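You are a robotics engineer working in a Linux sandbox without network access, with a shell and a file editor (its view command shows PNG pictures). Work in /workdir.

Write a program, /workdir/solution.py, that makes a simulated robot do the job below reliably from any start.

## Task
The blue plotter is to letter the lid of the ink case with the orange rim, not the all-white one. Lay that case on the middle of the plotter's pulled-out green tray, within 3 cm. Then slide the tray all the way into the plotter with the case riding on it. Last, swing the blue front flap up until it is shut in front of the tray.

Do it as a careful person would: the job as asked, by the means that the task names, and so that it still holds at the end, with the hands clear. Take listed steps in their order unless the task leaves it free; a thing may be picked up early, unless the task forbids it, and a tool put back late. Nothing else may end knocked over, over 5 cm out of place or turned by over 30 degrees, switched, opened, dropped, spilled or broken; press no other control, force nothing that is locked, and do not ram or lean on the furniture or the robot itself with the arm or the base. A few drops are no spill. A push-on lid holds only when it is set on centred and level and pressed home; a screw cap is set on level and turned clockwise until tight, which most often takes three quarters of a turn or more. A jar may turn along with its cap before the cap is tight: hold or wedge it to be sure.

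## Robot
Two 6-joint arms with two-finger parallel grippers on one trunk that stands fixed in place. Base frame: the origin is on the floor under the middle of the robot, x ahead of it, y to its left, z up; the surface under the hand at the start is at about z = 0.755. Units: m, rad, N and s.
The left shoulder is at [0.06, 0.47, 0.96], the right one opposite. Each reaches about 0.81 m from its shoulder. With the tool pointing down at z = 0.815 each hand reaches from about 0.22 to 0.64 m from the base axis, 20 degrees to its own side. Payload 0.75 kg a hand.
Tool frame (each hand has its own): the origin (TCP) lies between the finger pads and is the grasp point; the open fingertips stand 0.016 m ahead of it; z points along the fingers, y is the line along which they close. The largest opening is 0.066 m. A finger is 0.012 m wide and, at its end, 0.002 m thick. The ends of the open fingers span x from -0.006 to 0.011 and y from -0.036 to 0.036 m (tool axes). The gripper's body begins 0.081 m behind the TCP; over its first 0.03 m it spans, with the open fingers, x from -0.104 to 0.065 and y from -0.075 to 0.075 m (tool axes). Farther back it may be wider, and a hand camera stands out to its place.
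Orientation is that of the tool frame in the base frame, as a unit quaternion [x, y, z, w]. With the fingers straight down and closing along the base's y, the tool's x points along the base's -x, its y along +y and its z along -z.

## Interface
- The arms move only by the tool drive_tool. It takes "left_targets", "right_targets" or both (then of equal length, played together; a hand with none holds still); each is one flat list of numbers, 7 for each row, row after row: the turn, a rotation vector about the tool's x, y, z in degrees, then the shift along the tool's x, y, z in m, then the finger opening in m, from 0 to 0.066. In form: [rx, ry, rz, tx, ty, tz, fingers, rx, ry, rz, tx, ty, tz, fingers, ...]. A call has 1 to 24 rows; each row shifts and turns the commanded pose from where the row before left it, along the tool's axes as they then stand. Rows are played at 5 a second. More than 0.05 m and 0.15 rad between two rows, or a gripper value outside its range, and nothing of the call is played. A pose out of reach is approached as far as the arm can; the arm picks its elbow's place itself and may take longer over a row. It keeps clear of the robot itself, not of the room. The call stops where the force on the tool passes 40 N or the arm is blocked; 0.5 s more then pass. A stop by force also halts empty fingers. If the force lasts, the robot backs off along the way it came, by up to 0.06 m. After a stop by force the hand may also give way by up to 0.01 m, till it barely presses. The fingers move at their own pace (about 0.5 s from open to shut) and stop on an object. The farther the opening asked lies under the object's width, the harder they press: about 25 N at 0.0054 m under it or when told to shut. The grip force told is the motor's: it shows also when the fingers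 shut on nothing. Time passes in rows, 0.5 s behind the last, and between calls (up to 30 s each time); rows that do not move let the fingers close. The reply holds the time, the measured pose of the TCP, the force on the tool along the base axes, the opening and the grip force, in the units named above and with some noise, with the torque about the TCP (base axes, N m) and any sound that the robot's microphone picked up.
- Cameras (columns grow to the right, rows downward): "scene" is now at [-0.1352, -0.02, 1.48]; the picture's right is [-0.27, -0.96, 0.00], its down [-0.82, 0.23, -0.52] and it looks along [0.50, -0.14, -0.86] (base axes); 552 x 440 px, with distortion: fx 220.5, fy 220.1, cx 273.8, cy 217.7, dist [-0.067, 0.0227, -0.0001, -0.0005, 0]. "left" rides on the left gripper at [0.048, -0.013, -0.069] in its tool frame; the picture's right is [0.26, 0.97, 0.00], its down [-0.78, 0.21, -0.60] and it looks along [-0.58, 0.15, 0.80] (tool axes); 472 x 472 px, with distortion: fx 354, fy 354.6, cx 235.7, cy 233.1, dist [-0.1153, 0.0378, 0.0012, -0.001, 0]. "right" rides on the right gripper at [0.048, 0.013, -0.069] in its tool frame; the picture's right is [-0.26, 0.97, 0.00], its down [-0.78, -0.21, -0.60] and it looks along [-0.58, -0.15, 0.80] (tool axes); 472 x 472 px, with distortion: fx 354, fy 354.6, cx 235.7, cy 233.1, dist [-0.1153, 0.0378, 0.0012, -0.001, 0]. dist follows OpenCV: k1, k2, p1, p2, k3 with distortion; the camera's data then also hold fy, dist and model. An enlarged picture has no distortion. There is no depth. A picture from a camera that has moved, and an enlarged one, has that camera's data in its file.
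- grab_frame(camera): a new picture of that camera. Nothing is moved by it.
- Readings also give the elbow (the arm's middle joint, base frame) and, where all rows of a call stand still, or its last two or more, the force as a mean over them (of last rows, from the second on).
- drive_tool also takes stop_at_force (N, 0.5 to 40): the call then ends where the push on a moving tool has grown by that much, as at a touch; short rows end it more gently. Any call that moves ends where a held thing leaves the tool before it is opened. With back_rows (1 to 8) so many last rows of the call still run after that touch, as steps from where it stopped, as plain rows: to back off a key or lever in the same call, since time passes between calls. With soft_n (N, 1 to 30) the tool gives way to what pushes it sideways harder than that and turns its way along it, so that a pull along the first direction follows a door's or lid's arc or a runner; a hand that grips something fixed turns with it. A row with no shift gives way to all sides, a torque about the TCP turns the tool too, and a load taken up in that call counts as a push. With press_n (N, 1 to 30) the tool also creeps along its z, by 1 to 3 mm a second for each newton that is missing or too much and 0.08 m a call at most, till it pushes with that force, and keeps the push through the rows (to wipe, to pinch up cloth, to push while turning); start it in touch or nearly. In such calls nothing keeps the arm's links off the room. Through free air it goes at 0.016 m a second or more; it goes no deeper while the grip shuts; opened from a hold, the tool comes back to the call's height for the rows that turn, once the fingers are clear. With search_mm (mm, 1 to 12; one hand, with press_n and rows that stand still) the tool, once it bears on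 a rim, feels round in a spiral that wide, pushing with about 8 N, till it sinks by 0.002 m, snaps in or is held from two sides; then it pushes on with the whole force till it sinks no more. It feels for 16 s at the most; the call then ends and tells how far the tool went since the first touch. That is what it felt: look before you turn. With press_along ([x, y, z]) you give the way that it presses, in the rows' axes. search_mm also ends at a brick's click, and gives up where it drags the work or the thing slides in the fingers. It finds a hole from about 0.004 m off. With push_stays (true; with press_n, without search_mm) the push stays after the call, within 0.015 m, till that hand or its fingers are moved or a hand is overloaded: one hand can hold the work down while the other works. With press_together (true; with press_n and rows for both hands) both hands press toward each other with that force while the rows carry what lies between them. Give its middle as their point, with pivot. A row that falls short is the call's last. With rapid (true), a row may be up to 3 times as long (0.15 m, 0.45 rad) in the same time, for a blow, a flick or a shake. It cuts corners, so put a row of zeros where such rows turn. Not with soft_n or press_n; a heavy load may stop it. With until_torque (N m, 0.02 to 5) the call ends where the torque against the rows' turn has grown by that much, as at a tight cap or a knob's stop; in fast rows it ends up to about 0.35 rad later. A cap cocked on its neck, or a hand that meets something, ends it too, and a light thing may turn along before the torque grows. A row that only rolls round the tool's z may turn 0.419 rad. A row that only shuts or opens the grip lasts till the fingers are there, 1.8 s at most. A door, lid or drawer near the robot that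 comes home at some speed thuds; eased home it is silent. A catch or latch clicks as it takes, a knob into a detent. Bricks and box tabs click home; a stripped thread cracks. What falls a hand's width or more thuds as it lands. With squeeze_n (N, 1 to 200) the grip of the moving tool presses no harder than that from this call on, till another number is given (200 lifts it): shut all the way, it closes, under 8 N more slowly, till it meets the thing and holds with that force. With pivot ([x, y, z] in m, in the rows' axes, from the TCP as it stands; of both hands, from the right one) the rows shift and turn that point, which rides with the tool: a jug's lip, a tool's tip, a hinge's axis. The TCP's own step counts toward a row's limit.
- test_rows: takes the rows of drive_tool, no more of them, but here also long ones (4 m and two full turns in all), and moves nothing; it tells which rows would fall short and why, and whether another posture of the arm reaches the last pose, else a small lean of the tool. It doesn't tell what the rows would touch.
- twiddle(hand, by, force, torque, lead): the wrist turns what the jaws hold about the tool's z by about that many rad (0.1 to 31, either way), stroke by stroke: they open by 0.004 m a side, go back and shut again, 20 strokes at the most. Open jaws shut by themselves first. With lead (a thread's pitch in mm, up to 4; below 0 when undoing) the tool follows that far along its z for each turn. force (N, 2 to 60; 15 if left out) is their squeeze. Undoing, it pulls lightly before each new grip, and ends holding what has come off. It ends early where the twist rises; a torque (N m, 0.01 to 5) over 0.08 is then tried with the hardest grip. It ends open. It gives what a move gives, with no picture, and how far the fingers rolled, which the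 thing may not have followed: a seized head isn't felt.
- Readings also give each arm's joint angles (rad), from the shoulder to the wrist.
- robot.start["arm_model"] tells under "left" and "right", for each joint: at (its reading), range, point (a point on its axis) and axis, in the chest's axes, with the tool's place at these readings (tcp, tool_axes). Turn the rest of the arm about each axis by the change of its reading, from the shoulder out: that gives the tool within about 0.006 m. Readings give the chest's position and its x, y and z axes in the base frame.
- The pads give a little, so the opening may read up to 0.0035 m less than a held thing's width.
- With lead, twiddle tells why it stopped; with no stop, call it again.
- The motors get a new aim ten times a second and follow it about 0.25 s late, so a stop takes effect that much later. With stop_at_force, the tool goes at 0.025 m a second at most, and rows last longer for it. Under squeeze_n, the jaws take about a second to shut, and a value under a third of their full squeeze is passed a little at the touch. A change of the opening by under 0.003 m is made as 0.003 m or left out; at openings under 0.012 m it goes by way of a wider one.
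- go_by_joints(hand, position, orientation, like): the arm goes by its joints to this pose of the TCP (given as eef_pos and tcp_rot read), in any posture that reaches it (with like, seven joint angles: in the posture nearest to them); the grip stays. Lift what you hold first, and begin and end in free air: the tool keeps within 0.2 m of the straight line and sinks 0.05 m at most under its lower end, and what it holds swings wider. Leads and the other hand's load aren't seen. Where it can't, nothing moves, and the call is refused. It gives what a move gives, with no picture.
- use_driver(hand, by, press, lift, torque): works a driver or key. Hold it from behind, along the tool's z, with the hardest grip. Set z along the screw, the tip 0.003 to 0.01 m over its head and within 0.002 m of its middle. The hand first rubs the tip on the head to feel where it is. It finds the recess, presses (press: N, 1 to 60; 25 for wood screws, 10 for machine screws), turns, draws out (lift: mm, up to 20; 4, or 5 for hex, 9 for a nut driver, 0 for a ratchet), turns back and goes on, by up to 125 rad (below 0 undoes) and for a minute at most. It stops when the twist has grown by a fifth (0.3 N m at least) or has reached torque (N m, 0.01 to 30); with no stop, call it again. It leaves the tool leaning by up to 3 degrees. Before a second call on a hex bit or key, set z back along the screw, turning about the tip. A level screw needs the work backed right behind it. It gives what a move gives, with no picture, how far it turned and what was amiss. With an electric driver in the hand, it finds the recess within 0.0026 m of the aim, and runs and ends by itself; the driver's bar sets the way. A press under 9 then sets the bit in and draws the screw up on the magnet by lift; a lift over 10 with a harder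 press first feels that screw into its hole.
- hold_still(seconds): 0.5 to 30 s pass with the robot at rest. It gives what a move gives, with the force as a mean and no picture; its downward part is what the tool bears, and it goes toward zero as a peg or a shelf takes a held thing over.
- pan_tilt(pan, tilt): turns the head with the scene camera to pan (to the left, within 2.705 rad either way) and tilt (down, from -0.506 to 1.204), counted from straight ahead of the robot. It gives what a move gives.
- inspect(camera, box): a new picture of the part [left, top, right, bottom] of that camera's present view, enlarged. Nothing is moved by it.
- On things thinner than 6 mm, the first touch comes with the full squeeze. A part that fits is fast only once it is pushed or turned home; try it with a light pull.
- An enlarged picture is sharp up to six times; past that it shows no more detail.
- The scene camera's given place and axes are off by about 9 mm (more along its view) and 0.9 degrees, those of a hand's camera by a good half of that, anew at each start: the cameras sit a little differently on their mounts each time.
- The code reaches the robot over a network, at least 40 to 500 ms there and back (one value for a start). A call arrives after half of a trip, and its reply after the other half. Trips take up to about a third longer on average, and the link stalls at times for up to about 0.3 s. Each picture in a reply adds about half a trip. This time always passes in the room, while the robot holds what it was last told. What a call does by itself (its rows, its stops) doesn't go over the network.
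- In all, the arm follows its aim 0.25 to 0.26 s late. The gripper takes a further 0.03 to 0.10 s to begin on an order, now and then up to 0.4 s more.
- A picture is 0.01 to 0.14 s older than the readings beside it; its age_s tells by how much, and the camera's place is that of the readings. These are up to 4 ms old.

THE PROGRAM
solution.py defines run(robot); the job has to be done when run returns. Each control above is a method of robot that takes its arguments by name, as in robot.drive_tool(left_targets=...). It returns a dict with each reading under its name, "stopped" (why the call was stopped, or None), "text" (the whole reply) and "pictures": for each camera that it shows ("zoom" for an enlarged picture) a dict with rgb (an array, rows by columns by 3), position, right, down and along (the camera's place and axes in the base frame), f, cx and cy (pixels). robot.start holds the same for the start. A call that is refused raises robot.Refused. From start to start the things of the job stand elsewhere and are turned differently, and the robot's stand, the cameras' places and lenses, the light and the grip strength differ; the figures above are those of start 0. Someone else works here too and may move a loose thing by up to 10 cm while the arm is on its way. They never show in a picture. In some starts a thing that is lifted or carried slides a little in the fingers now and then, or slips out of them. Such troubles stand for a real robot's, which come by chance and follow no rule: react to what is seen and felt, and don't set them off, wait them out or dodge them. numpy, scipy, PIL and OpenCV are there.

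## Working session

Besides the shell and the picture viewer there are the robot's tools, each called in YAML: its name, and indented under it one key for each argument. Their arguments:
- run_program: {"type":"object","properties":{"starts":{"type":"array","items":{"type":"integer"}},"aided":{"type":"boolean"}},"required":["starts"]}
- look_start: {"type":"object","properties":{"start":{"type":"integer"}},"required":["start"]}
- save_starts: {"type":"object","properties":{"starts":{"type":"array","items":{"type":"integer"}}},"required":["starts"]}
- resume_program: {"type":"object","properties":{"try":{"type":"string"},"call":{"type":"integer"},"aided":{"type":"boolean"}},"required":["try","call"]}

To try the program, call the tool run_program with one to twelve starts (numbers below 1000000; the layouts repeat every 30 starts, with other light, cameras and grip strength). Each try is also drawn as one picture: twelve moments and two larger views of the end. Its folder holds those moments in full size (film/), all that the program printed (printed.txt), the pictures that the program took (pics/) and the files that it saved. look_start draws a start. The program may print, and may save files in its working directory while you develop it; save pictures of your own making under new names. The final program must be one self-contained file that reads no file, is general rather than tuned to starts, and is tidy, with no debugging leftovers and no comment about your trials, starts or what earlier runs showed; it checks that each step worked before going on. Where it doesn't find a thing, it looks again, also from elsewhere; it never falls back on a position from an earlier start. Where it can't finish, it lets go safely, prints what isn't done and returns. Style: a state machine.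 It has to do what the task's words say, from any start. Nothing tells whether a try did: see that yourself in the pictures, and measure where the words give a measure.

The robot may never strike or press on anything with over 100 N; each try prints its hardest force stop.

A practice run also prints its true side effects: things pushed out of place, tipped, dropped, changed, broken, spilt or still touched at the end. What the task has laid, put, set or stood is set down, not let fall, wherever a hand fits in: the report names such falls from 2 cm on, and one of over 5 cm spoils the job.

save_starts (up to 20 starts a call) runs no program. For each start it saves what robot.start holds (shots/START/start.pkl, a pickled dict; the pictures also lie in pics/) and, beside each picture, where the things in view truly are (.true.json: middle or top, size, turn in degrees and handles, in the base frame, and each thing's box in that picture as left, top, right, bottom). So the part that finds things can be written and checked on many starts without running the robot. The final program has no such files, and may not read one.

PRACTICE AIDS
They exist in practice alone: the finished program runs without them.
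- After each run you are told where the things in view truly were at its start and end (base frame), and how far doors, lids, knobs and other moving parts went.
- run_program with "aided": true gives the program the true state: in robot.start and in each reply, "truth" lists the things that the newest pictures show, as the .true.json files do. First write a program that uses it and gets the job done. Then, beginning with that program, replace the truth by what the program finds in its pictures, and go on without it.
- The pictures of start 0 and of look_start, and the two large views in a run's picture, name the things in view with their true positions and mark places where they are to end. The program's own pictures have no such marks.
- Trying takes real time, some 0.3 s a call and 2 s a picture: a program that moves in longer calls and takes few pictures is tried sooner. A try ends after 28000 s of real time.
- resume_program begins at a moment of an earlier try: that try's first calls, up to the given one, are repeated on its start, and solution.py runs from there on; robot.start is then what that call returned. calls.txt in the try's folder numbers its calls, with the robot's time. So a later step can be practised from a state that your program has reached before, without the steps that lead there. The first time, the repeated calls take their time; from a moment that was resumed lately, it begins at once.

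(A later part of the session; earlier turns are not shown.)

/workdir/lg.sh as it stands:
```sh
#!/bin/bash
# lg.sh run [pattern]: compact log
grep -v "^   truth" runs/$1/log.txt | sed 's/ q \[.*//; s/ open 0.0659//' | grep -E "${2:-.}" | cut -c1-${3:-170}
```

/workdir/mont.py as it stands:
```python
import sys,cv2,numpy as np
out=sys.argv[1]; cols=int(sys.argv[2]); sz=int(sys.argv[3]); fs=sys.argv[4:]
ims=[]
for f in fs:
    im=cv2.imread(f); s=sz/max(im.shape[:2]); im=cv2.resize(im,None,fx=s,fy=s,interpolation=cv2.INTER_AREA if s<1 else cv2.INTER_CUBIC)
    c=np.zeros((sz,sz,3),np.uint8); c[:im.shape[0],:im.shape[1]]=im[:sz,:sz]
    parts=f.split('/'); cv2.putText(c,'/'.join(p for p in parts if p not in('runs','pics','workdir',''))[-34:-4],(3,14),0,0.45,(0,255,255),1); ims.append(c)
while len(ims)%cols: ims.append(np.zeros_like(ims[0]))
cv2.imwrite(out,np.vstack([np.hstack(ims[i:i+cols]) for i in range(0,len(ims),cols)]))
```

View /workdir/runs/013_start57/film.png

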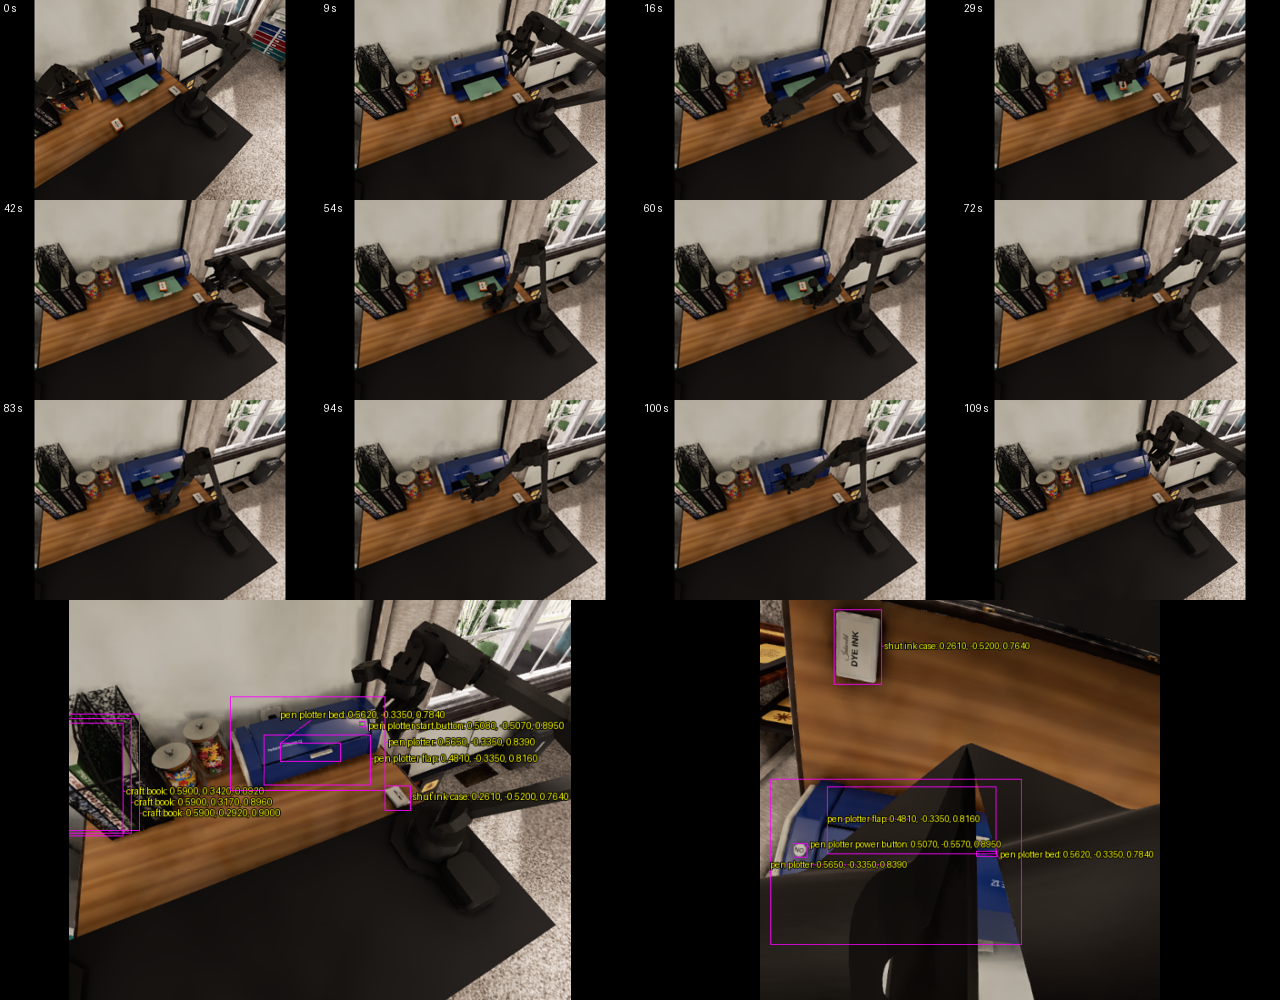

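```bash
cd /workdir && grep -v "^   truth" runs/013_start43/log.txt | sed -n '/== push_tray/,$p' | cut -c1-200 | sed 's/open 0.0[0-9]* //' | head -70; echo; grep -B4 -A2 STOP runs/013_start57/log.txt | tail -8 | cut -c1-200
```

```text
== push_tray  (call 38, t 61.5)
== sight_white_case  (call 38, t 61.5)
  #39 t64.4 l follow n8 free tool (-0.2054 -0.2052 0.9603) err [-1.4  4.1 -3.3] F [-15.7   5.6  -2.8] q [ 0.3   0.3   1.52 -0.04  1.34  1.05]
  find_white_case -> (-0.1047 -0.1839 0.7746) h-0.5 s2.5 [0.2s]
  #41 t68.8 l follow n15 free tool (-0.1310 0.0063 0.8367) err [ 2.3  7.3 -2. ] F [ 10.9  -4.2 -10.5] q [ 0.21  0.21  2.57 -1.67  0.79  2.58]
== feel_table  (call 41, t 68.8)
  #42 t70.1 l follow n3 free tool (-0.1108 -0.0008 0.7983) err [ 3.5 -0.5  2.1] F [-9.5 -0.2  6.7] q [ 0.09  0.33  2.49 -1.8   0.64  2.63]
  #43 t71.4 l follow n3 cont tool (-0.1100 0.0020 0.7836) err [4.4 2.3 2.4] F [-6.7 -0.2  8.8] q [ 0.09  0.39  2.49 -1.88  0.66  2.71]
  #44 t72.4 l follow n1 cont tool (-0.1117 0.0019 0.7799) err [2.7 2.2 1.7] F [-3.2 -0.1  6.4] q [ 0.09  0.4   2.49 -1.89  0.66  2.73]
  #45 t73.3 l follow n1 cont tool (-0.1105 0.0030 0.7777) err [3.8 3.3 2.5] F [-3.3  0.9  6.8] q [ 0.09  0.42  2.49 -1.91  0.67  2.75]
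  #46 t74.3 l follow n1 cont tool (-0.1119 0.0040 0.7745) err [2.4 4.3 2.3] F [-6.3  1.4 11.4] q [ 0.09  0.43  2.49 -1.9   0.67  2.76]
  #47 t75.3 l follow n1 cont tool (-0.1115 0.0041 0.7741) err [2.8 4.4 4.9] F [-17.    0.3  24.2] q [ 0.09  0.43  2.49 -1.91  0.67  2.77]
   STOP stopped in row 1 (left hand): the force on the tool passed its limit at 40 N (the readings are from after the stop); the commanded pose is now the measured one
  #48 t76.6 l follow n1 cont tool (-0.1116 0.0034 0.7743) err [2.7 3.7 8.1] F [-2.3 -2.   1. ] q [ 0.09  0.43  2.49 -1.91  0.68  2.78]
  pressed 0.008126554532728689 tip [-0.1003  0.0046  0.7644] F [-2.3 -2.   1. ] clicked False
  #48 correct by [ 0.   0.  -2.2] mm [-0. -0. -0.] deg -> place_err [-4.7  8.3 -0.7] turn_err [ 0.4  1.7 -3.4] mount [-3.   1.7 -7.6] n5
  #49 t78.0 l follow n3 free tool (-0.1240 0.0017 0.8079) err [-0.7  2.8  4.2] F [  9.6  -0.8 -12.4] q [ 0.18  0.33  2.54 -1.8   0.78  2.74]
  #50 t79.2 l follow n2 free tool (-0.1088 -0.0028 0.8067) err [-0.5 -1.8  3. ] F [-8.3 -0.1  8. ] q [ 0.13  0.34  2.51 -1.86  0.75  2.74]
  #51 t80.2 l follow n1 free tool (-0.1081 -0.0001 0.8041) err [0.2 1.  0.4] F [4.3 0.  6.4] q [ 0.13  0.36  2.51 -1.88  0.78  2.74]
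  #52 t85.7 l follow n24 cont tool (0.0321 -0.0040 0.8042) err [-2.6 -2.9  0.5] F [-12.9  -3.6   6.9] q [-0.2   0.51  2.12 -1.94  0.56  2.44]
  #53 t86.7 l follow n1 cont tool (0.0357 -0.0036 0.8043) err [-2.1 -2.5  0.6] F [-11.2  -4.7   8.4] q [-0.2   0.51  2.11 -1.95  0.56  2.44]
  #54 t87.7 l follow n1 cont tool (0.0389 -0.0034 0.8048) err [-1.8 -2.3  1.1] F [-12.3  -3.5   6.4] q [-0.21  0.52  2.1  -1.95  0.56  2.43]
  #55 t88.7 l follow n1 cont tool (0.0397 -0.0036 0.8025) err [-4.  -2.6 -1.2] F [-15.6  -6.3   6.7] q [-0.21  0.52  2.09 -1.95  0.56  2.43]
  #56 t89.6 l follow n1 cont tool (0.0398 -0.0052 0.7991) err [-6.9 -4.1 -4.6] F [-19.4  -9.8   6.2] q [-0.21  0.53  2.09 -1.94  0.55  2.42]
  #57 t90.6 l follow n1 cont tool (0.0400 -0.0067 0.7974) err [-9.7 -5.6 -6.3] F [-21.1 -13.8   9.4] q [-0.21  0.53  2.08 -1.94  0.54  2.41]
  pressed 0.009739927526064576 tip [ 0.0521 -0.0058  0.7884] F [-21.1 -13.8   9.4] clicked False
  #58 t93.2 l follow n9 cont tool (-0.0822 -0.0002 0.8391) err [0.  0.8 0.4] F [ 10.8   0.9 -10.2] q [ 0.05  0.24  2.46 -1.77  0.7   2.5 ]
  #58 correct by [6.9 0.  0. ] mm [ 0. -0.  0.] deg -> place_err [ 2.2  8.3 -0.7] turn_err [ 0.4  1.7 -3.4] mount [-3.   1.7 -7.6] n5
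== lift_flap  (call 58, t 93.2)
  #59 t94.5 l follow n3 free tool (-0.0923 -0.0800 0.8227) err [-0. -0.  4.] F [-10.3   3.3   5.3] q [ 0.24  0.38  2.3  -1.66  0.74  2.47]
== feel_table  (call 59, t 94.5)
  #60 t95.9 l follow n3 free tool (-0.0779 -0.0812 0.7957) err [-2.5 -1.2  0.1] F [-10.9  -0.5   7.5] q [ 0.2   0.48  2.26 -1.75  0.73  2.55]
  #61 t97.2 l follow n3 cont tool (-0.0768 -0.0801 0.7797) err [-1.4 -0.1 -0.9] F [-9.  -0.1  7.3] q [ 0.2   0.53  2.25 -1.82  0.74  2.62]
  #62 t98.2 l follow n1 cont tool (-0.0754 -0.0802 0.7772) err [-0.  -0.2 -0.4] F [-9.5  0.6  8.9] q [ 0.2   0.55  2.24 -1.83  0.74  2.64]
  #63 t99.1 l follow n1 cont tool (-0.0753 -0.0804 0.7737) err [ 0.1 -0.4 -0.9] F [-8.9  2.6  7.6] q [ 0.2   0.56  2.24 -1.83  0.74  2.64]
  #64 t100.1 l follow n1 cont tool (-0.0758 -0.0789 0.7718) err [-0.4  1.1  0.2] F [2.8 1.2 7.4] q [ 0.2   0.56  2.24 -1.84  0.75  2.65]
  #65 t101.0 l follow n1 cont tool (-0.0754 -0.0797 0.7716) err [-0.   0.3  3. ] F [-15.5   2.1  14.7] q [ 0.2   0.57  2.24 -1.84  0.76  2.66]
  #66 t102.0 l follow n1 cont tool (-0.0747 -0.0805 0.7711) err [ 0.7 -0.5  5.5] F [-21.2  -1.3  24.1] q [ 0.2   0.57  2.24 -1.84  0.76  2.67]
  pressed 0.005468458561948872 tip [-0.0622 -0.0805  0.7626] F [-21.2  -1.3  24.1] clicked False
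  #66 correct by [0.  0.  0.5] mm [-0. -0. -0.] deg -> place_err [ 2.2  8.3 -0.2] turn_err [ 0.4  1.7 -3.4] mount [-3.   1.7 -7.6] n5
  #67 t103.0 l follow n1 free tool (-0.0700 -0.0817 0.7755) err [ 0.3 -1.7  0.7] F [-3.2 -1.3 -8.9] q [ 0.18  0.56  2.22 -1.83  0.74  2.63]
  #68 t104.0 l follow n1 free tool (-0.0690 -0.0822 0.7761) err [ 1.3 -2.2  1.3] F [ 8.8 -1.6 -9.2] q [ 0.18  0.56  2.22 -1.83  0.74  2.63]
  #69 t105.0 l follow n1 free tool (-0.0698 -0.0792 0.7759) err [0.5 0.8 1.1] F [ 10.2  -2.1 -10.7] q [ 0.18  0.56  2.23 -1.84  0.74  2.63]
  #70 t106.3 l follow n3 cont tool (-0.0561 -0.0803 0.7721) err [-0.8 -0.3 -2.7] F [-11.4  -1.1   9.4] q [ 0.14  0.57  2.2  -1.85  0.72  2.61]
  #71 t107.3 l follow n1 cont tool (-0.0515 -0.0802 0.7741) err [ 0.8 -0.2 -0.7] F [-2.4 -1.4 -9.4] q [ 0.13  0.57  2.19 -1.86  0.72  2.6 ]
  #72 t108.2 l follow n1 cont tool (-0.0497 -0.0793 0.7742) err [-0.4  0.7 -0.6] F [ -0.1  -1.4 -11.1] q [ 0.13  0.57  2.19 -1.87  0.71  2.6 ]
  #73 t109.2 l follow n1 cont tool (-0.0489 -0.0790 0.7744) err [-2.6  1.  -0.4] F [-5.7 -3.9 -9. ] q [ 0.12  0.57  2.19 -1.87  0.7   2.6 ]
  #74 t110.2 l follow n1 cont tool (-0.0475 -0.0789 0.7722) err [-4.2  1.1 -2.6] F [-13.9  -3.3  10.9] q [ 0.12  0.58  2.18 -1.87  0.7   2.6 ]
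  #75 t111.1 l follow n1 cont tool (-0.0473 -0.0789 0.7720) err [-7.   1.1 -2.8] F [-22.   -6.3  11.7] q [ 0.12  0.58  2.18 -1.86  0.7   2.59]
   STOP stopped in row 1 (left hand): the force on the tool passed its limit at 40 N (the readings are from after the stop); the commanded pose is now the measured one
  #76 t112.4 l follow n1 cont tool (-0.0473 -0.0791 0.7720) err [-10.    0.9  -2.8] F [-4.5 -2.3  4.7] q [ 0.12  0.58  2.17 -1.85  0.7   2.58]
  pressed 0.009962907715839468 tip [-0.0351 -0.079   0.7631] F [-4.5 -2.3  4.7] clicked False
  #76 correct by [-0.9  0.   0. ] mm [-0.  0.  0.] deg -> place_err [ 1.3  8.3 -0.2] turn_err [ 0.4  1.7 -3.4] mount [-3.   1.7 -7.6] n5
  #77 t116.0 l follow n14 cont tool (-0.0108 -0.0814 0.8424) err [-2.3 -1.4 -0.4] F [-4.6 -2.2 -9.5] q [ 0.03  0.4   2.11 -1.66  0.61  2.24]
  #78 t117.1 l follow n2 cont tool (-0.0263 -0.0802 0.8319) err [-2.5 -0.2 -1.4] F [2.9 0.7 5.5] q [ 0.07  0.41  2.15 -1.68  0.64  2.29]
  #79 t118.1 l follow n1 free tool (-0.0193 -0.0789 0.8323) err [-1.9  1.1 -0.5] F [-12.5   0.1   5.4] q [ 0.06  0.43  2.13 -1.68  0.65  2.28]
  shows_tray -> False [0.0s]
== latch_flap  (call 80, t 118.1)
  #81 t121.5 l follow n11 cont tool (0.0251 -0.0799 0.8521) err [-3.3  0.1 -2.3] F [-14.8  -2.1   3.7] q [-0.04  0.43  2.   -1.58  0.56  2.08]
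  #82 t122.6 l follow n2 cont tool (0.0310 -0.0806 0.8521) err [-2.1 -0.6 -2.6] F [-14.3  -1.7   4.7] q [-0.05  0.44  1.98 -1.57  0.56  2.05]
   SOUND heard: click
  #83 t123.8 l follow n1 cont tool (0.0343 -0.0802 0.8534) err [-1.8 -0.2 -1.3] F [-12.  -4.   5.] q [-0.05  0.44  1.97 -1.56  0.56  2.03]
  pressed 0.0017672270423359686 tip [ 0.0466 -0.0802  0.8446] F [-12.  -4.   5.] clicked True
  #84 t126.1 l follow n8 cont tool (-0.0753 -0.0776 0.8598) err [-3.   2.4  1. ] F [12.7 -1.  -9.5] q [ 0.18  0.27  2.27 -1.56  0.7   2.25]
  #85 t131.1 l follow n21 free tool (-0.2279 0.1358 1.1022) err [-2.7  6.   2.4] F [ 2.6  0.4 -8.1] q [-0.55 -0.6   1.97  0.    1.76 -0.02]
Done.

--
  #41 t53.4 r follow n1 cont tool (-0.1152 0.0019 0.7775) err [-0.8  1.6  2.3] F [-2.7 -5.3 10.6] open 0.0000 q [ 0.89  0.36  2.71 -2.16  0.72  3.01]
  #42 t54.1 r follow n1 cont tool (-0.1156 0.0042 0.7746) err [-1.3  3.9  2.4] F [-3.1 -7.3  8.8] open 0.0000 q [ 0.9   0.38  2.71 -2.18  0.73  3.01]
  #43 t54.9 r follow n1 cont tool (-0.1141 0.0022 0.7721) err [0.3 1.9 2.9] F [-10.2  -6.1  14.2] open 0.0000 q [ 0.89  0.39  2.71 -2.19  0.74  3.01]
  #44 t55.7 r follow n1 cont tool (-0.1131 0.0024 0.7719) err [1.3 2.1 5.7] F [-18.8  -3.9  30.9] open 0.0000 q [ 0.89  0.4   2.71 -2.2   0.75  3.02]
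   STOP stopped in row 1 (right hand): the force on the tool passed its limit at 41 N (the readings are from after the stop); the commanded pose is now the measured one
  #45 t56.8 r follow n1 cont tool (-0.1125 0.0027 0.7720) err [1.9 2.4 8.8] F [-11.   -6.6  16.1] open 0.0000 q [ 0.89  0.4   2.71 -2.2   0.76  3.02]
  pressed 0.008827922311328212 tip [-0.1012  0.002   0.762 ] F [-11.   -6.6  16.1] clicked False
```

```bash
cd /workdir && for s in 54 55 59; do echo "--- $s"; ./lg.sh 013_start$s "in hand|STOP|SOUND|plan_next|^[A-Z]|find_orange|== (carry|back|grasp|drag|set_down|check_case|find_case)" 150; done
```

```text
--- 54
== find_case  (call 5, t 5.1)
  find_orange_case -> (-0.1203 0.1971 0.7734) h-179.6 s0.8 [0.1s]
  plan_next_move -> Drag right cost 4.31 [0.06   0.1039 0.    ] [1.2s]
  find_orange_case -> (-0.1239 0.1953 0.7660) h1.4 s3.7 [0.1s]
== drag  (call 12, t 15.6)
  find_orange_case -> (-0.1209 0.1988 0.7752) h1.1 s0.1 [0.1s]
  find_orange_case -> (-0.1801 0.0949 0.7738) h1.1 s0.6 [0.1s]
  plan_next_move -> Transfer right cost 0.05 tilt 18 roll 0 goal (0.0000 0.0000 0.8060) h-180.0 s0.0 [0.1s]
  find_orange_case -> (-0.1721 0.0912 0.7818) h0.0 s3.8 [0.1s]
== grasp  (call 24, t 33.3)
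  find_orange_case -> (-0.1772 0.0917 0.7753) h0.2 s0.1 [0.1s]
  find_orange_case -> (-0.1775 0.0918 0.7744) h0.2 s0.1 [0.1s]
== carry  (call 29, t 39.0)
  find_orange_case -> (-0.1773 0.0861 0.7818) h0.2 s1.2 [0.1s]
  in hand vs plan [ 0.2819  0.1652  0.6174 -0.1683 -0.3051 -0.0777]
   STOP stopped in row 5 (right hand): the held thing left the tool; the commanded pose is now the measured one
CARRY: the right arm was stopped: stopped in row 5 (right hand): the held thing left the tool; the commanded pose is now the measured one
== back_off  (call 33, t 43.7)
== find_case  (call 35, t 47.1)
  find_orange_case -> (-0.1610 0.0647 0.7676) h7.2 s1.7 [0.2s]
  plan_next_move -> Transfer right cost 0.04 tilt 18 roll 0 goal (0.0000 0.0000 0.8060) h-180.0 s0.0 [0.1s]
  find_orange_case -> (-0.1521 0.0726 0.7777) h7.6 s1.4 [0.1s]
== grasp  (call 39, t 51.8)
  find_orange_case -> None [0.0s]
GRASP: the case is not where it was
== back_off  (call 42, t 54.8)
== find_case  (call 43, t 56.8)
  find_orange_case -> (-0.1809 -0.0053 0.7709) h9.0 s0.9 [0.1s]
  plan_next_move -> Transfer right cost 0.04 tilt 18 roll 0 goal (0.0000 0.0000 0.8060) h-165.0 s0.0 [0.1s]
  find_orange_case -> (-0.1760 0.0021 0.7789) h10.0 s1.1 [0.1s]
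== grasp  (call 47, t 61.3)
  find_orange_case -> (-0.1775 0.0008 0.7744) h10.1 s0.2 [0.1s]
  find_orange_case -> (-0.1778 0.0004 0.7745) h10.1 s0.1 [0.1s]
== carry  (call 52, t 66.9)
  find_orange_case -> (-0.1788 0.0019 0.7950) h10.2 s1.4 [0.2s]
  in hand vs plan [ 2.3689  0.0482 -4.2213  1.0419 -0.3517  0.559 ]
  find_orange_case -> (-0.0000 0.0037 0.8306) h14.7 s1.1 [0.1s]
  in hand vs plan [ 2.3701  0.0572 -4.2208  0.9919 -0.3146  0.551 ]
== set_down  (call 57, t 72.8)
== check_case  (call 64, t 81.4)
  find_orange_case -> (-0.0026 -0.0021 0.8045) h14.7 s1.3 [0.1s]
   SOUND heard: click
Done.
--- 55
== find_case  (call 5, t 8.2)
  find_orange_case -> (-0.1474 0.2254 0.7735) h-88.1 s0.8 [0.2s]
  plan_next_move -> Transfer right cost 1.34 tilt 40 roll 0 goal (0.0000 0.0000 0.8060) h-150.0 s0.0 [0.1s]
  find_orange_case -> (-0.1290 0.2273 0.7697) h-90.1 s4.0 [0.2s]
== grasp  (call 12, t 20.9)
  find_orange_case -> (-0.1295 0.2265 0.7746) h-89.7 s0.4 [0.1s]
  find_orange_case -> (-0.1294 0.2264 0.7741) h-89.8 s0.1 [0.1s]
  find_orange_case -> None [0.1s]
== carry  (call 20, t 30.8)
  find_orange_case -> None [0.1s]
  in hand vs plan [ 0.  0.  0.  0.  0. -0.]
   STOP stopped in row 7 (right hand): the held thing left the tool; the commanded pose is now the measured one
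CARRY: the right arm was stopped: stopped in row 7 (right hand): the held thing left the tool; the commanded pose is now the measured one
== back_off  (call 24, t 37.0)
== find_case  (call 26, t 40.8)
  find_orange_case -> (-0.1120 0.1649 0.7688) h91.4 s2.2 [0.1s]
  plan_next_move -> Transfer right cost 0.30 tilt 25 roll 0 goal (0.0000 0.0000 0.8060) h-150.0 s0.0 [0.1s]
  find_orange_case -> (-0.1043 0.1753 0.7774) h89.2 s2.6 [0.1s]
== grasp  (call 30, t 46.5)
  find_orange_case -> (-0.1020 0.1725 0.7746) h89.2 s0.0 [0.1s]
  find_orange_case -> (-0.1016 0.1723 0.7744) h-90.9 s0.1 [0.1s]
== carry  (call 35, t 53.8)
  find_orange_case -> (-0.0982 0.1713 0.7965) h-91.7 s0.4 [0.1s]
  in hand vs plan [ 3.0838  0.4838 -1.3976  0.4242 -0.3794 -0.096 ]
  find_orange_case -> (-0.0008 0.0020 0.8268) h-149.9 s1.4 [0.1s]
  in hand vs plan [ 3.097   0.4837 -1.4142  0.3823 -0.3982 -0.1131]
== set_down  (call 40, t 61.1)
== check_case  (call 47, t 71.1)
  find_orange_case -> (-0.0111 0.0020 0.8037) h32.6 s1.1 [0.2s]
   SOUND heard: click
Done.
--- 59
== find_case  (call 5, t 8.4)
  find_orange_case -> (-0.1191 0.1613 0.7729) h-179.9 s0.8 [0.1s]
  plan_next_move -> Transfer right cost 0.03 tilt 18 roll 0 goal (0.0000 0.0000 0.8060) h-180.0 s0.0 [0.1s]
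  find_orange_case -> (-0.1152 0.1656 0.7761) h1.0 s0.8 [0.2s]
== grasp  (call 12, t 16.6)
  find_orange_case -> (-0.1153 0.1637 0.7745) h1.1 s0.2 [0.2s]
  find_orange_case -> (-0.1157 0.1639 0.7745) h1.2 s0.1 [0.2s]
== carry  (call 18, t 23.4)
  find_orange_case -> (-0.1215 0.1611 0.7803) h0.9 s2.0 [0.2s]
  in hand vs plan [1.1594 0.0438 0.1751 0.5142 0.0978 0.1378]
   STOP stopped in row 3 (right hand): the held thing left the tool; the commanded pose is now the measured one
CARRY: the right arm was stopped: stopped in row 3 (right hand): the held thing left the tool; the commanded pose is now the measured one
== back_off  (call 21, t 27.0)
== find_case  (call 23, t 30.8)
  find_orange_case -> (-0.1189 0.1572 0.7719) h-0.9 s0.2 [0.3s]
  plan_next_move -> Transfer right cost 0.03 tilt 18 roll 0 goal (0.0000 0.0000 0.8060) h-180.0 s0.0 [0.1s]
  find_orange_case -> (-0.1195 0.1609 0.7748) h0.4 s0.4 [0.3s]
== grasp  (call 27, t 35.8)
  find_orange_case -> (-0.1210 0.1605 0.7745) h0.5 s0.1 [0.2s]
  find_orange_case -> (-0.1210 0.1601 0.7746) h0.6 s0.1 [0.1s]
== carry  (call 34, t 43.6)
  find_orange_case -> None [0.1s]
  in hand vs plan [-0.  0.  0. -0. -0. -0.]
   STOP stopped in row 1 (right hand): the held thing left the tool; the commanded pose is now the measured one
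CARRY: the right arm was stopped: stopped in row 1 (right hand): the held thing left the tool; the commanded pose is now the measured one
== back_off  (call 37, t 46.2)
== find_case  (call 39, t 50.0)
  find_orange_case -> (-0.1206 0.1561 0.7714) h-1.3 s0.3 [0.3s]
  plan_next_move -> Transfer right cost 0.03 tilt 18 roll 0 goal (0.0000 0.0000 0.8060) h-180.0 s0.0 [0.1s]
  find_orange_case -> None [0.2s]
APPROACH: the case is not where it was
== back_off  (call 43, t 54.8)
== find_case  (call 44, t 56.8)
  find_orange_case -> (-0.1769 0.1419 0.7732) h-1.5 s0.2 [0.3s]
  plan_next_move -> Transfer right cost 0.03 tilt 18 roll 0 goal (0.0000 0.0000 0.8060) h-180.0 s0.0 [0.1s]
  find_orange_case -> (-0.1771 0.1461 0.7766) h-0.2 s0.6 [0.2s]
== grasp  (call 48, t 60.8)
  find_orange_case -> None [0.1s]
GRASP: the case is not where it was
== back_off  (call 50, t 62.9)
== find_case  (call 51, t 64.9)
  find_orange_case -> (-0.1767 0.1420 0.7724) h-1.2 s0.2 [0.3s]
  plan_next_move -> Transfer right cost 0.03 tilt 18 roll 0 goal (0.0000 0.0000 0.8060) h-180.0 s0.0 [0.1s]
  find_orange_case -> (-0.1772 0.1455 0.7753) h-0.1 s0.2 [0.2s]
== grasp  (call 55, t 69.1)
  find_orange_case -> (-0.1785 0.1449 0.7747) h0.0 s0.1 [0.2s]
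  find_orange_case -> (-0.1787 0.1447 0.7746) h0.1 s0.1 [0.2s]
== carry  (call 60, t 74.7)
  find_orange_case -> (-0.1794 0.1454 0.7933) h0.1 s0.6 [0.2s]
  in hand vs plan [ 0.9507  0.1627  0.0006 -0.0411 -0.395   0.2858]
  find_orange_case -> (-0.0033 0.0025 0.8257) h-0.3 s0.9 [0.1s]
  in hand vs plan [ 0.9578  0.1623  0.0117 -0.0675 -0.3928  0.2903]
== set_down  (call 65, t 81.4)
== check_case  (call 72, t 90.6)
  find_orange_case -> (-0.0036 -0.0037 0.8051) h-1.9 s1.1 [0.2s]
   SOUND heard: click
Done.
```

```bash
cd /workdir && grep -v "^   truth" runs/013_start59/log.txt | sed -n '/== grasp  (call 12/,/== grasp  (call 55/p' | cut -c1-190 | grep -v correct | head -75; ls runs/013_start59/pics | tr '\n' ' '
```

```text
== grasp  (call 12, t 16.6)
  #13 t18.8 r follow n5 free tool (-0.1279 0.1669 0.8035) err [-5.1  2.3 -0.1] F [-18.2  -3.4   3.6] open 0.0660 q [ 0.24  0.71  1.4  -0.36  0.91  1.23]
  #14 t19.6 r follow n1 free tool (-0.1227 0.1662 0.8035) err [ 0.2  1.6 -0.1] F [ 6.9  2.4 -0.3] open 0.0660 q [ 0.23  0.71  1.4  -0.38  0.9   1.22]
  find_orange_case -> (-0.1153 0.1637 0.7745) h1.1 s0.2 [0.2s]
  #16 t21.5 r follow n4 cont tool (-0.1136 0.1660 0.7765) err [0.9 2.3 1.5] F [-12.3  -0.9   4.6] open 0.0660 q [ 0.21  0.77  1.39 -0.38  0.84  1.23]
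  find_orange_case -> (-0.1157 0.1639 0.7745) h1.2 s0.1 [0.2s]
== carry  (call 18, t 23.4)
  #19 t24.7 r follow n3 free tool (-0.1191 0.1612 0.7805) err [ -4.8  -3.  -12.2] F [ 5.   0.7 -8.9] open 0.0510 q [ 0.21  0.76  1.38 -0.36  0.89  1.21]
== check_hold  (call 19, t 24.7)
  find_orange_case -> (-0.1215 0.1611 0.7803) h0.9 s2.0 [0.2s]
  in hand vs plan [1.1594 0.0438 0.1751 0.5142 0.0978 0.1378]
   STOP stopped in row 3 (right hand): the held thing left the tool; the commanded pose is now the measured one
  #21 t27.0 r follow n3 free tool (-0.1130 0.1634 0.8084) err [ 0.2 -0.9 -2.4] F [-8.7 -2.1  0. ] open 0.0000 q [ 0.21  0.72  1.37 -0.35  0.92  1.19]
CARRY: the right arm was stopped: stopped in row 3 (right hand): the held thing left the tool; the commanded pose is now the measured one
== back_off  (call 21, t 27.0)
  #23 t30.8 r follow n5 cont tool (-0.1326 0.1618 0.8772) err [ 0.9 -1.3  1.7] F [10.7  2.4 -5.5] open 0.0660 q [ 0.24  0.57  1.39 -0.34  1.06  1.18]
== find_case  (call 23, t 30.8)
  #24 t32.8 r follow n6 free tool (-0.2222 0.1937 1.0047) err [-2.1 -2.4  3.9] F [ -4.9  -3.  -10.3] open 0.0660 q [ 0.33  0.53  0.98 -0.04  1.64  1.13]
  find_orange_case -> (-0.1189 0.1572 0.7719) h-0.9 s0.2 [0.3s]
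== approach  (call 25, t 32.8)
  plan_next_move -> Transfer right cost 0.03 tilt 18 roll 0 goal (0.0000 0.0000 0.8060) h-180.0 s0.0 [0.1s]
  #26 t35.8 r follow n7 free tool (-0.1648 0.1580 0.8549) err [2.  0.6 6.4] F [4.9 2.3 5.7] open 0.0660 q [ 0.3   0.54  1.52 -0.38  0.96  1.32]
  find_orange_case -> (-0.1195 0.1609 0.7748) h0.4 s0.4 [0.3s]
== grasp  (call 27, t 35.8)
  #28 t38.0 r follow n5 free tool (-0.1268 0.1644 0.8098) err [1.4 3.6 6.2] F [-17.6  -3.2   3.2] open 0.0660 q [ 0.24  0.68  1.44 -0.39  0.87  1.26]
  #29 t38.9 r follow n1 free tool (-0.1266 0.1618 0.8067) err [1.7 0.9 3.1] F [-19.2  -4.6   2.3] open 0.0660 q [ 0.23  0.69  1.43 -0.38  0.89  1.25]
  #30 t39.8 r follow n1 free tool (-0.1294 0.1588 0.8023) err [-1.2 -2.1 -1.3] F [6.4 2.  3.5] open 0.0660 q [ 0.23  0.69  1.44 -0.38  0.89  1.25]
  find_orange_case -> (-0.1210 0.1605 0.7745) h0.5 s0.1 [0.2s]
  #32 t41.7 r follow n4 cont tool (-0.1194 0.1612 0.7768) err [0.8 0.7 1.8] F [-16.6  -2.7   4.9] open 0.0660 q [ 0.22  0.76  1.42 -0.39  0.83  1.26]
  find_orange_case -> (-0.1210 0.1601 0.7746) h0.6 s0.1 [0.1s]
== carry  (call 34, t 43.6)
  #35 t44.8 r follow n3 free tool (-0.1199 0.1598 0.7939) err [ 0.7  0.1 -0.2] F [ 1.   0.3 -8.5] open 0.0516 q [ 0.22  0.72  1.42 -0.38  0.87  1.24]
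== check_hold  (call 35, t 44.8)
  find_orange_case -> None [0.1s]
  in hand vs plan [-0.  0.  0. -0. -0. -0.]
   STOP stopped in row 1 (right hand): the held thing left the tool; the commanded pose is now the measured one
  #37 t46.2 r follow n2 free tool (-0.1197 0.1598 0.7959) err [  0.8   0.1 -15.1] F [-4.8 -0.9  0.3] open 0.0000 q [ 0.22  0.72  1.42 -0.38  0.88  1.23]
CARRY: the right arm was stopped: stopped in row 1 (right hand): the held thing left the tool; the commanded pose is now the measured one
== back_off  (call 37, t 46.2)
  #39 t50.0 r follow n5 cont tool (-0.1407 0.1578 0.8606) err [ 0.2 -2.1 -2.2] F [15.5  3.3 -5. ] open 0.0660 q [ 0.25  0.58  1.44 -0.35  1.01  1.22]
== find_case  (call 39, t 50.0)
  #40 t51.8 r follow n6 free tool (-0.2230 0.1930 0.9919) err [2.6 0.4 3.8] F [-3.9 -2.3 -8.7] open 0.0660 q [ 0.33  0.53  1.03 -0.03  1.59  1.12]
  find_orange_case -> (-0.1206 0.1561 0.7714) h-1.3 s0.3 [0.3s]
== approach  (call 41, t 51.8)
  plan_next_move -> Transfer right cost 0.03 tilt 18 roll 0 goal (0.0000 0.0000 0.8060) h-180.0 s0.0 [0.1s]
  #42 t54.8 r follow n6 free tool (-0.1693 0.1584 0.8476) err [-0.2  0.2 -1. ] F [3.5 1.1 4.3] open 0.0660 q [ 0.3   0.56  1.52 -0.37  0.97  1.32]
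  find_orange_case -> None [0.2s]
APPROACH: the case is not where it was
== back_off  (call 43, t 54.8)
  #44 t56.8 r follow n5 cont tool (-0.1914 0.1565 0.9131) err [-0.7 -2.2 -1.5] F [-2.7 -0.5 -9.1] open 0.0660 q [ 0.35  0.44  1.5  -0.34  1.13  1.31]
== find_case  (call 44, t 56.8)
  #45 t58.3 r follow n4 free tool (-0.2253 0.1875 0.9655) err [ 0.3 -2.4 -1.7] F [-20.9  -6.4  -6.5] open 0.0660 q [ 0.32  0.51  1.15 -0.03  1.49  1.13]
  find_orange_case -> (-0.1769 0.1419 0.7732) h-1.5 s0.2 [0.3s]
== approach  (call 46, t 58.3)
  plan_next_move -> Transfer right cost 0.03 tilt 18 roll 0 goal (0.0000 0.0000 0.8060) h-180.0 s0.0 [0.1s]
  #47 t60.8 r follow n6 free tool (-0.2252 0.1425 0.8510) err [ 1.  -1.1  2.4] F [16.3  6.5 -3.1] open 0.0660 q [ 0.4   0.45  1.71 -0.4   0.93  1.46]
  find_orange_case -> (-0.1771 0.1461 0.7766) h-0.2 s0.6 [0.2s]
== grasp  (call 48, t 60.8)
  #49 t62.9 r follow n5 free tool (-0.1837 0.1468 0.8050) err [1.8 1.5 1.4] F [-14.5  -3.4   4.1] open 0.0660 q [ 0.32  0.58  1.65 -0.43  0.82  1.42]
  find_orange_case -> None [0.1s]
GRASP: the case is not where it was
== back_off  (call 50, t 62.9)
  #51 t64.9 r follow n5 cont tool (-0.2049 0.1455 0.8748) err [ 0.6 -1.3  3.1] F [ 2.4  1.  -7. ] open 0.0660 q [ 0.36  0.42  1.65 -0.38  0.97  1.37]
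== find_case  (call 51, t 64.9)
  #52 t66.6 r follow n5 free tool (-0.2817 0.1777 0.9677) err [ 0.7 -0.3  0.5] F [-2.1 -1.4 -9.1] open 0.0660 q [ 0.43  0.39  1.35 -0.04  1.42  1.23]
  find_orange_case -> (-0.1767 0.1420 0.7724) h-1.2 s0.2 [0.3s]
== approach  (call 53, t 66.6)
  plan_next_move -> Transfer right cost 0.03 tilt 18 roll 0 goal (0.0000 0.0000 0.8060) h-180.0 s0.0 [0.1s]
  #54 t69.1 r follow n5 free tool (-0.2241 0.1419 0.8478) err [ 0.5 -1.4 -0.8] F [3.  3.3 4.6] open 0.0660 q [ 0.4   0.45  1.71 -0.39  0.92  1.45]
  find_orange_case -> (-0.1772 0.1455 0.7753) h-0.1 s0.2 [0.2s]
== grasp  (call 55, t 69.1)
000_left.json 000_left.png 000_right.json 000_right.png 000_scene.json 000_scene.png 005_scene.json 005_scene.png 006_zoom.json 006_zoom.png 007_zoom.json 007_zoom.png 008_zoom.json 008_zoom.png 009_right.json 009_right.png 012_right.json 012_right.png 014_right.json 014_right.png 018_right.json 018_right.png 020_right.json 020_right.png 024_right.json 024_right.png 030_right.json 030_right.png 033_right.json 033_right.png 037_right.json 037_right.png 040_right.json 040_right.png 043_right.json 043_right.png 049_right.json 049_right.png 052_right.json 052_right.png 055_right.json 055_right.png 058_right.json 058_right.png 060_right.json 060_right.png 064_right.json 064_right.png 066_right.json 066_right.png 068_right.json 068_right.png 071_right.json 071_right.png 074_right.json 074_right.png 078_right.json 078_right.png 088_right.json 088_right.png 091_right.json 091_right.png 136_right.json 136_right.png 
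```

```bash
cd /workdir && grep -v "^   truth" runs/013_start54/log.txt | sed -n '/== grasp  (call 24/,/== back_off/p' | cut -c1-190 | head -30; grep -v "^   truth" runs/013_start55/log.txt | sed -n '/== grasp  (call 12/,/== back_off/p' | cut -c1-190 | head -30; ls runs/013_start55/pics | tr '\n' ' '
```

```text
== grasp  (call 24, t 33.3)
  #25 t35.2 r follow n4 free tool (-0.1850 0.0905 0.8041) err [-0.1 -0.7  0.5] F [2.6 3.4 5.6] open 0.0661 q [ 0.77  0.9   1.04 -0.35  1.26  1.74]
  find_orange_case -> (-0.1772 0.0917 0.7753) h0.2 s0.1 [0.1s]
  #26 correct by [ 0.   0.  -1.3] mm [ 0. -0. -0.] deg -> place_err [-16.3  10.3  -1. ] turn_err [-1.8  1.9 -3. ] mount [ 0.2 -1.7  3.6] n5
  #27 t37.1 r follow n4 cont tool (-0.1773 0.0910 0.7752) err [-0.9 -0.7  0.2] F [3.  4.5 4. ] open 0.0661 q [ 0.76  0.94  1.05 -0.36  1.2   1.75]
  find_orange_case -> (-0.1775 0.0918 0.7744) h0.2 s0.1 [0.1s]
  #28 correct by [ 0.   0.  -0.4] mm [-0.1 -0.   0. ] deg -> place_err [-16.3  10.3  -1.4] turn_err [-1.9  1.9 -2.9] mount [ 0.2 -1.7  3.6] n5
== carry  (call 29, t 39.0)
  #30 t40.3 r follow n3 free tool (-0.1768 0.0862 0.7819) err [ -0.1  -4.1 -10.4] F [ 8.6  8.9 -7.4] open 0.0508 q [ 0.76  0.93  1.06 -0.36  1.23  1.74]
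== check_hold  (call 30, t 40.3)
  find_orange_case -> (-0.1773 0.0861 0.7818) h0.2 s1.2 [0.1s]
  in hand vs plan [ 0.2819  0.1652  0.6174 -0.1683 -0.3051 -0.0777]
  #32 t41.6 r follow n1 free tool (-0.1756 0.0889 0.7900) err [ 0.8 -1.5 -1.7] F [-1.4 -0.3 -8.4] open 0.0508 q [ 0.76  0.92  1.05 -0.36  1.23  1.74]
   STOP stopped in row 5 (right hand): the held thing left the tool; the commanded pose is now the measured one
  #33 t43.7 r follow n15 free tool (-0.1289 0.0676 0.8267) err [-129.9   67.4   -0.8] F [-7.7 -7.8 -1.5] open 0.0000 q [ 0.67  0.78  1.18 -0.37  1.2   1.66]
CARRY: the right arm was stopped: stopped in row 5 (right hand): the held thing left the tool; the commanded pose is now the measured one
== back_off  (call 33, t 43.7)
== grasp  (call 12, t 20.9)
  #13 t23.6 r follow n5 free tool (-0.1224 0.2039 0.7972) err [ 3.1 -1.2 -1.1] F [-25.1  -5.1   4.1] open 0.0659 q [ 0.2   0.96  1.08 -0.23  0.48  0.52]
  #14 t24.6 r follow n1 free tool (-0.1251 0.2062 0.7994) err [0.3 1.1 1.1] F [-17.   -5.2   4.8] open 0.0659 q [ 0.2   0.96  1.07 -0.22  0.48  0.52]
  find_orange_case -> (-0.1295 0.2265 0.7746) h-89.7 s0.4 [0.1s]
  #15 correct by [ 0.   0.  -0.6] mm [ 0.3 -0.  -0.3] deg -> place_err [ 9.2 18.3  4.8] turn_err [ 1.6 -2.7 -8.9] mount [ 3.4  3.5 -6.1] n3
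  #16 t26.3 r follow n1 free tool (-0.1305 0.2053 0.7986) err [-1.3  0.2  0.3] F [8.4 1.8 3.3] open 0.0659 q [ 0.21  0.96  1.07 -0.21  0.47  0.51]
  find_orange_case -> (-0.1294 0.2264 0.7741) h-89.8 s0.1 [0.1s]
  #17 correct by [ 0.   0.  -0.1] mm [-0.  0.  0.] deg -> place_err [ 9.2 18.3  4.7] turn_err [ 1.6 -2.7 -8.9] mount [ 3.4  3.5 -6.1] n3
  #18 t28.6 r follow n4 cont tool (-0.1287 0.2234 0.7754) err [ 0.7 -0.8  0.1] F [-27.7  -6.3   4.9] open 0.0659 q [ 0.2   1.08  0.91 -0.18  0.52  0.48]
  find_orange_case -> None [0.1s]
== carry  (call 20, t 30.8)
  #21 t32.2 r follow n3 free tool (-0.1265 0.2197 0.7767) err [  1.6  -4.5 -17.2] F [27.4  6.6 -8.3] open 0.0507 q [ 0.2   1.07  0.91 -0.18  0.55  0.47]
== check_hold  (call 21, t 32.2)
  find_orange_case -> None [0.1s]
  in hand vs plan [ 0.  0.  0.  0.  0. -0.]
  #23 t34.2 r follow n2 free tool (-0.1273 0.2195 0.7796) err [  0.8  -4.7 -14.3] F [27.1  6.4 -9.2] open 0.0507 q [ 0.2   1.06  0.92 -0.17  0.55  0.46]
   STOP stopped in row 7 (right hand): the held thing left the tool; the commanded pose is now the measured one
  #24 t37.0 r follow n19 free tool (-0.0889 0.1479 0.8208) err [-87.  149.   -0.5] F [-4.3  0.2  0.3] open 0.0000 q [ 0.23  0.75  1.4  -0.66  0.51  1.23]
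CARRY: the right arm was stopped: stopped in row 7 (right hand): the held thing left the tool; the commanded pose is now the measured one
== back_off  (call 24, t 37.0)
000_left.json 000_left.png 000_right.json 000_right.png 000_scene.json 000_scene.png 005_scene.json 005_scene.png 006_zoom.json 006_zoom.png 007_zoom.json 007_zoom.png 008_zoom.json 008_zoom.png 009_right.json 009_right.png 012_right.json 012_right.png 015_right.json 015_right.png 018_right.json 018_right.png 021_right.json 021_right.png 023_right.json 023_right.png 027_right.json 027_right.png 034_right.json 034_right.png 037_right.json 037_right.png 039_right.json 039_right.png 041_right.json 041_right.png 045_right.json 045_right.png 049_right.json 049_right.png 060_right.json 060_right.png 063_right.json 063_right.png 115_right.json 115_right.png 
```

```bash
cd /workdir && python3 mont.py v/m1.png 4 400 runs/013_start59/pics/0{37,40,49,58}_right.png runs/013_start55/pics/0{15,18,21,23}_right.png; cat util.py | head -40; cat runs/013_start59/calls.txt | sed -n 34,52p | cut -c1-100
```

```text
import json,pickle,numpy as np
from prog import *
np.set_printoptions(precision=3,suppress=True,linewidth=220)
def truth(s):
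    T=[t for c in('scene','left','right') for t in json.load(open(f'/workdir/shots/{s%30}/pics/000_{c}.true.json'))['things']]
    mat=[t for t in T if t['name']=='pen plotter mat'][0]
    P=shift(*mat['top'][:2],0)@turn('z',(mat['yaw']+90)*DEG)
    cs=[inverse(P)@shift(*t['centre'][:2],0.774)@turn('z',t['yaw']*DEG) for t in T if 'ink' in t['name']]
    o=[c for c in cs if c[1,3]>0]; w=[c for c in cs if c[1,3]<0]
    return P,o[0],(w[0] if w else None)
def start(s): return pickle.load(open(f'/workdir/shots/{s}/start.pkl','rb'))
def loadpic(f):
    d=json.load(open(f[:-4]+'.json')); d['rgb']=cv2.imread(f)[:,:,::-1]; return d
34 43.6 s drive_tool
35 44.8 s drive_tool
36 45.0 s grab_frame
37 46.2 s drive_tool
38 48.3 s drive_tool
39 50.0 s drive_tool
40 51.8 s drive_tool
41 52.0 s grab_frame
42 54.8 s drive_tool
43 54.9 s grab_frame
44 56.8 s drive_tool
45 58.3 s drive_tool
46 58.5 s grab_frame
47 60.8 s drive_tool
48 60.9 s grab_frame
49 62.9 s drive_tool
50 63.1 s grab_frame
51 64.9 s drive_tool
52 66.6 s drive_tool
```

View /workdir/v/m1.png

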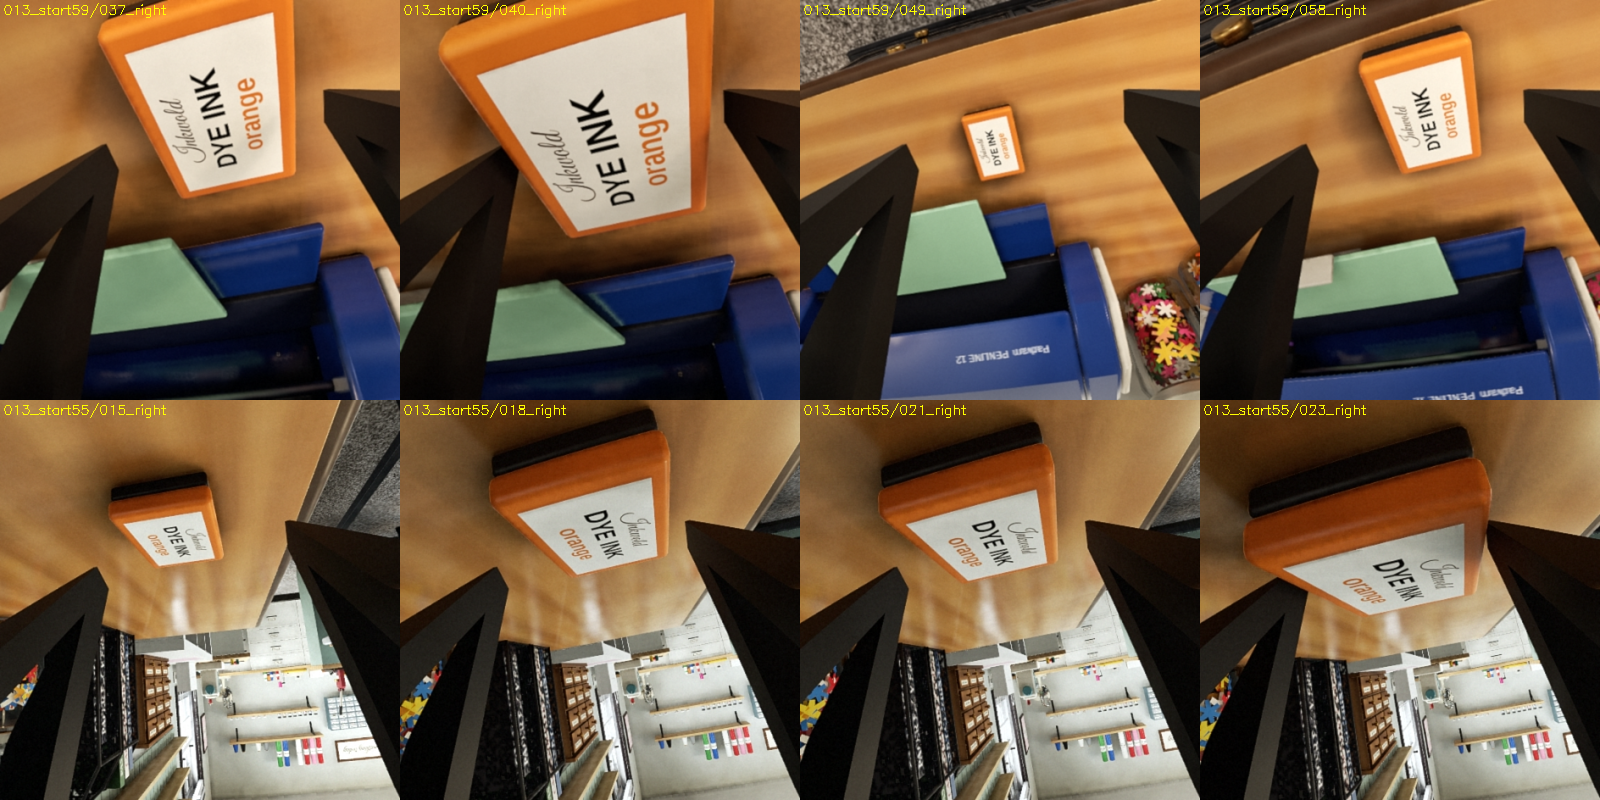

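```bash
cd /workdir && python3 mont.py v/m1.png 3 472 runs/013_start59/pics/0{43,52,60,68}_right.png runs/013_start55/pics/0{23,27}_right.png
```

```text
(no output)
```

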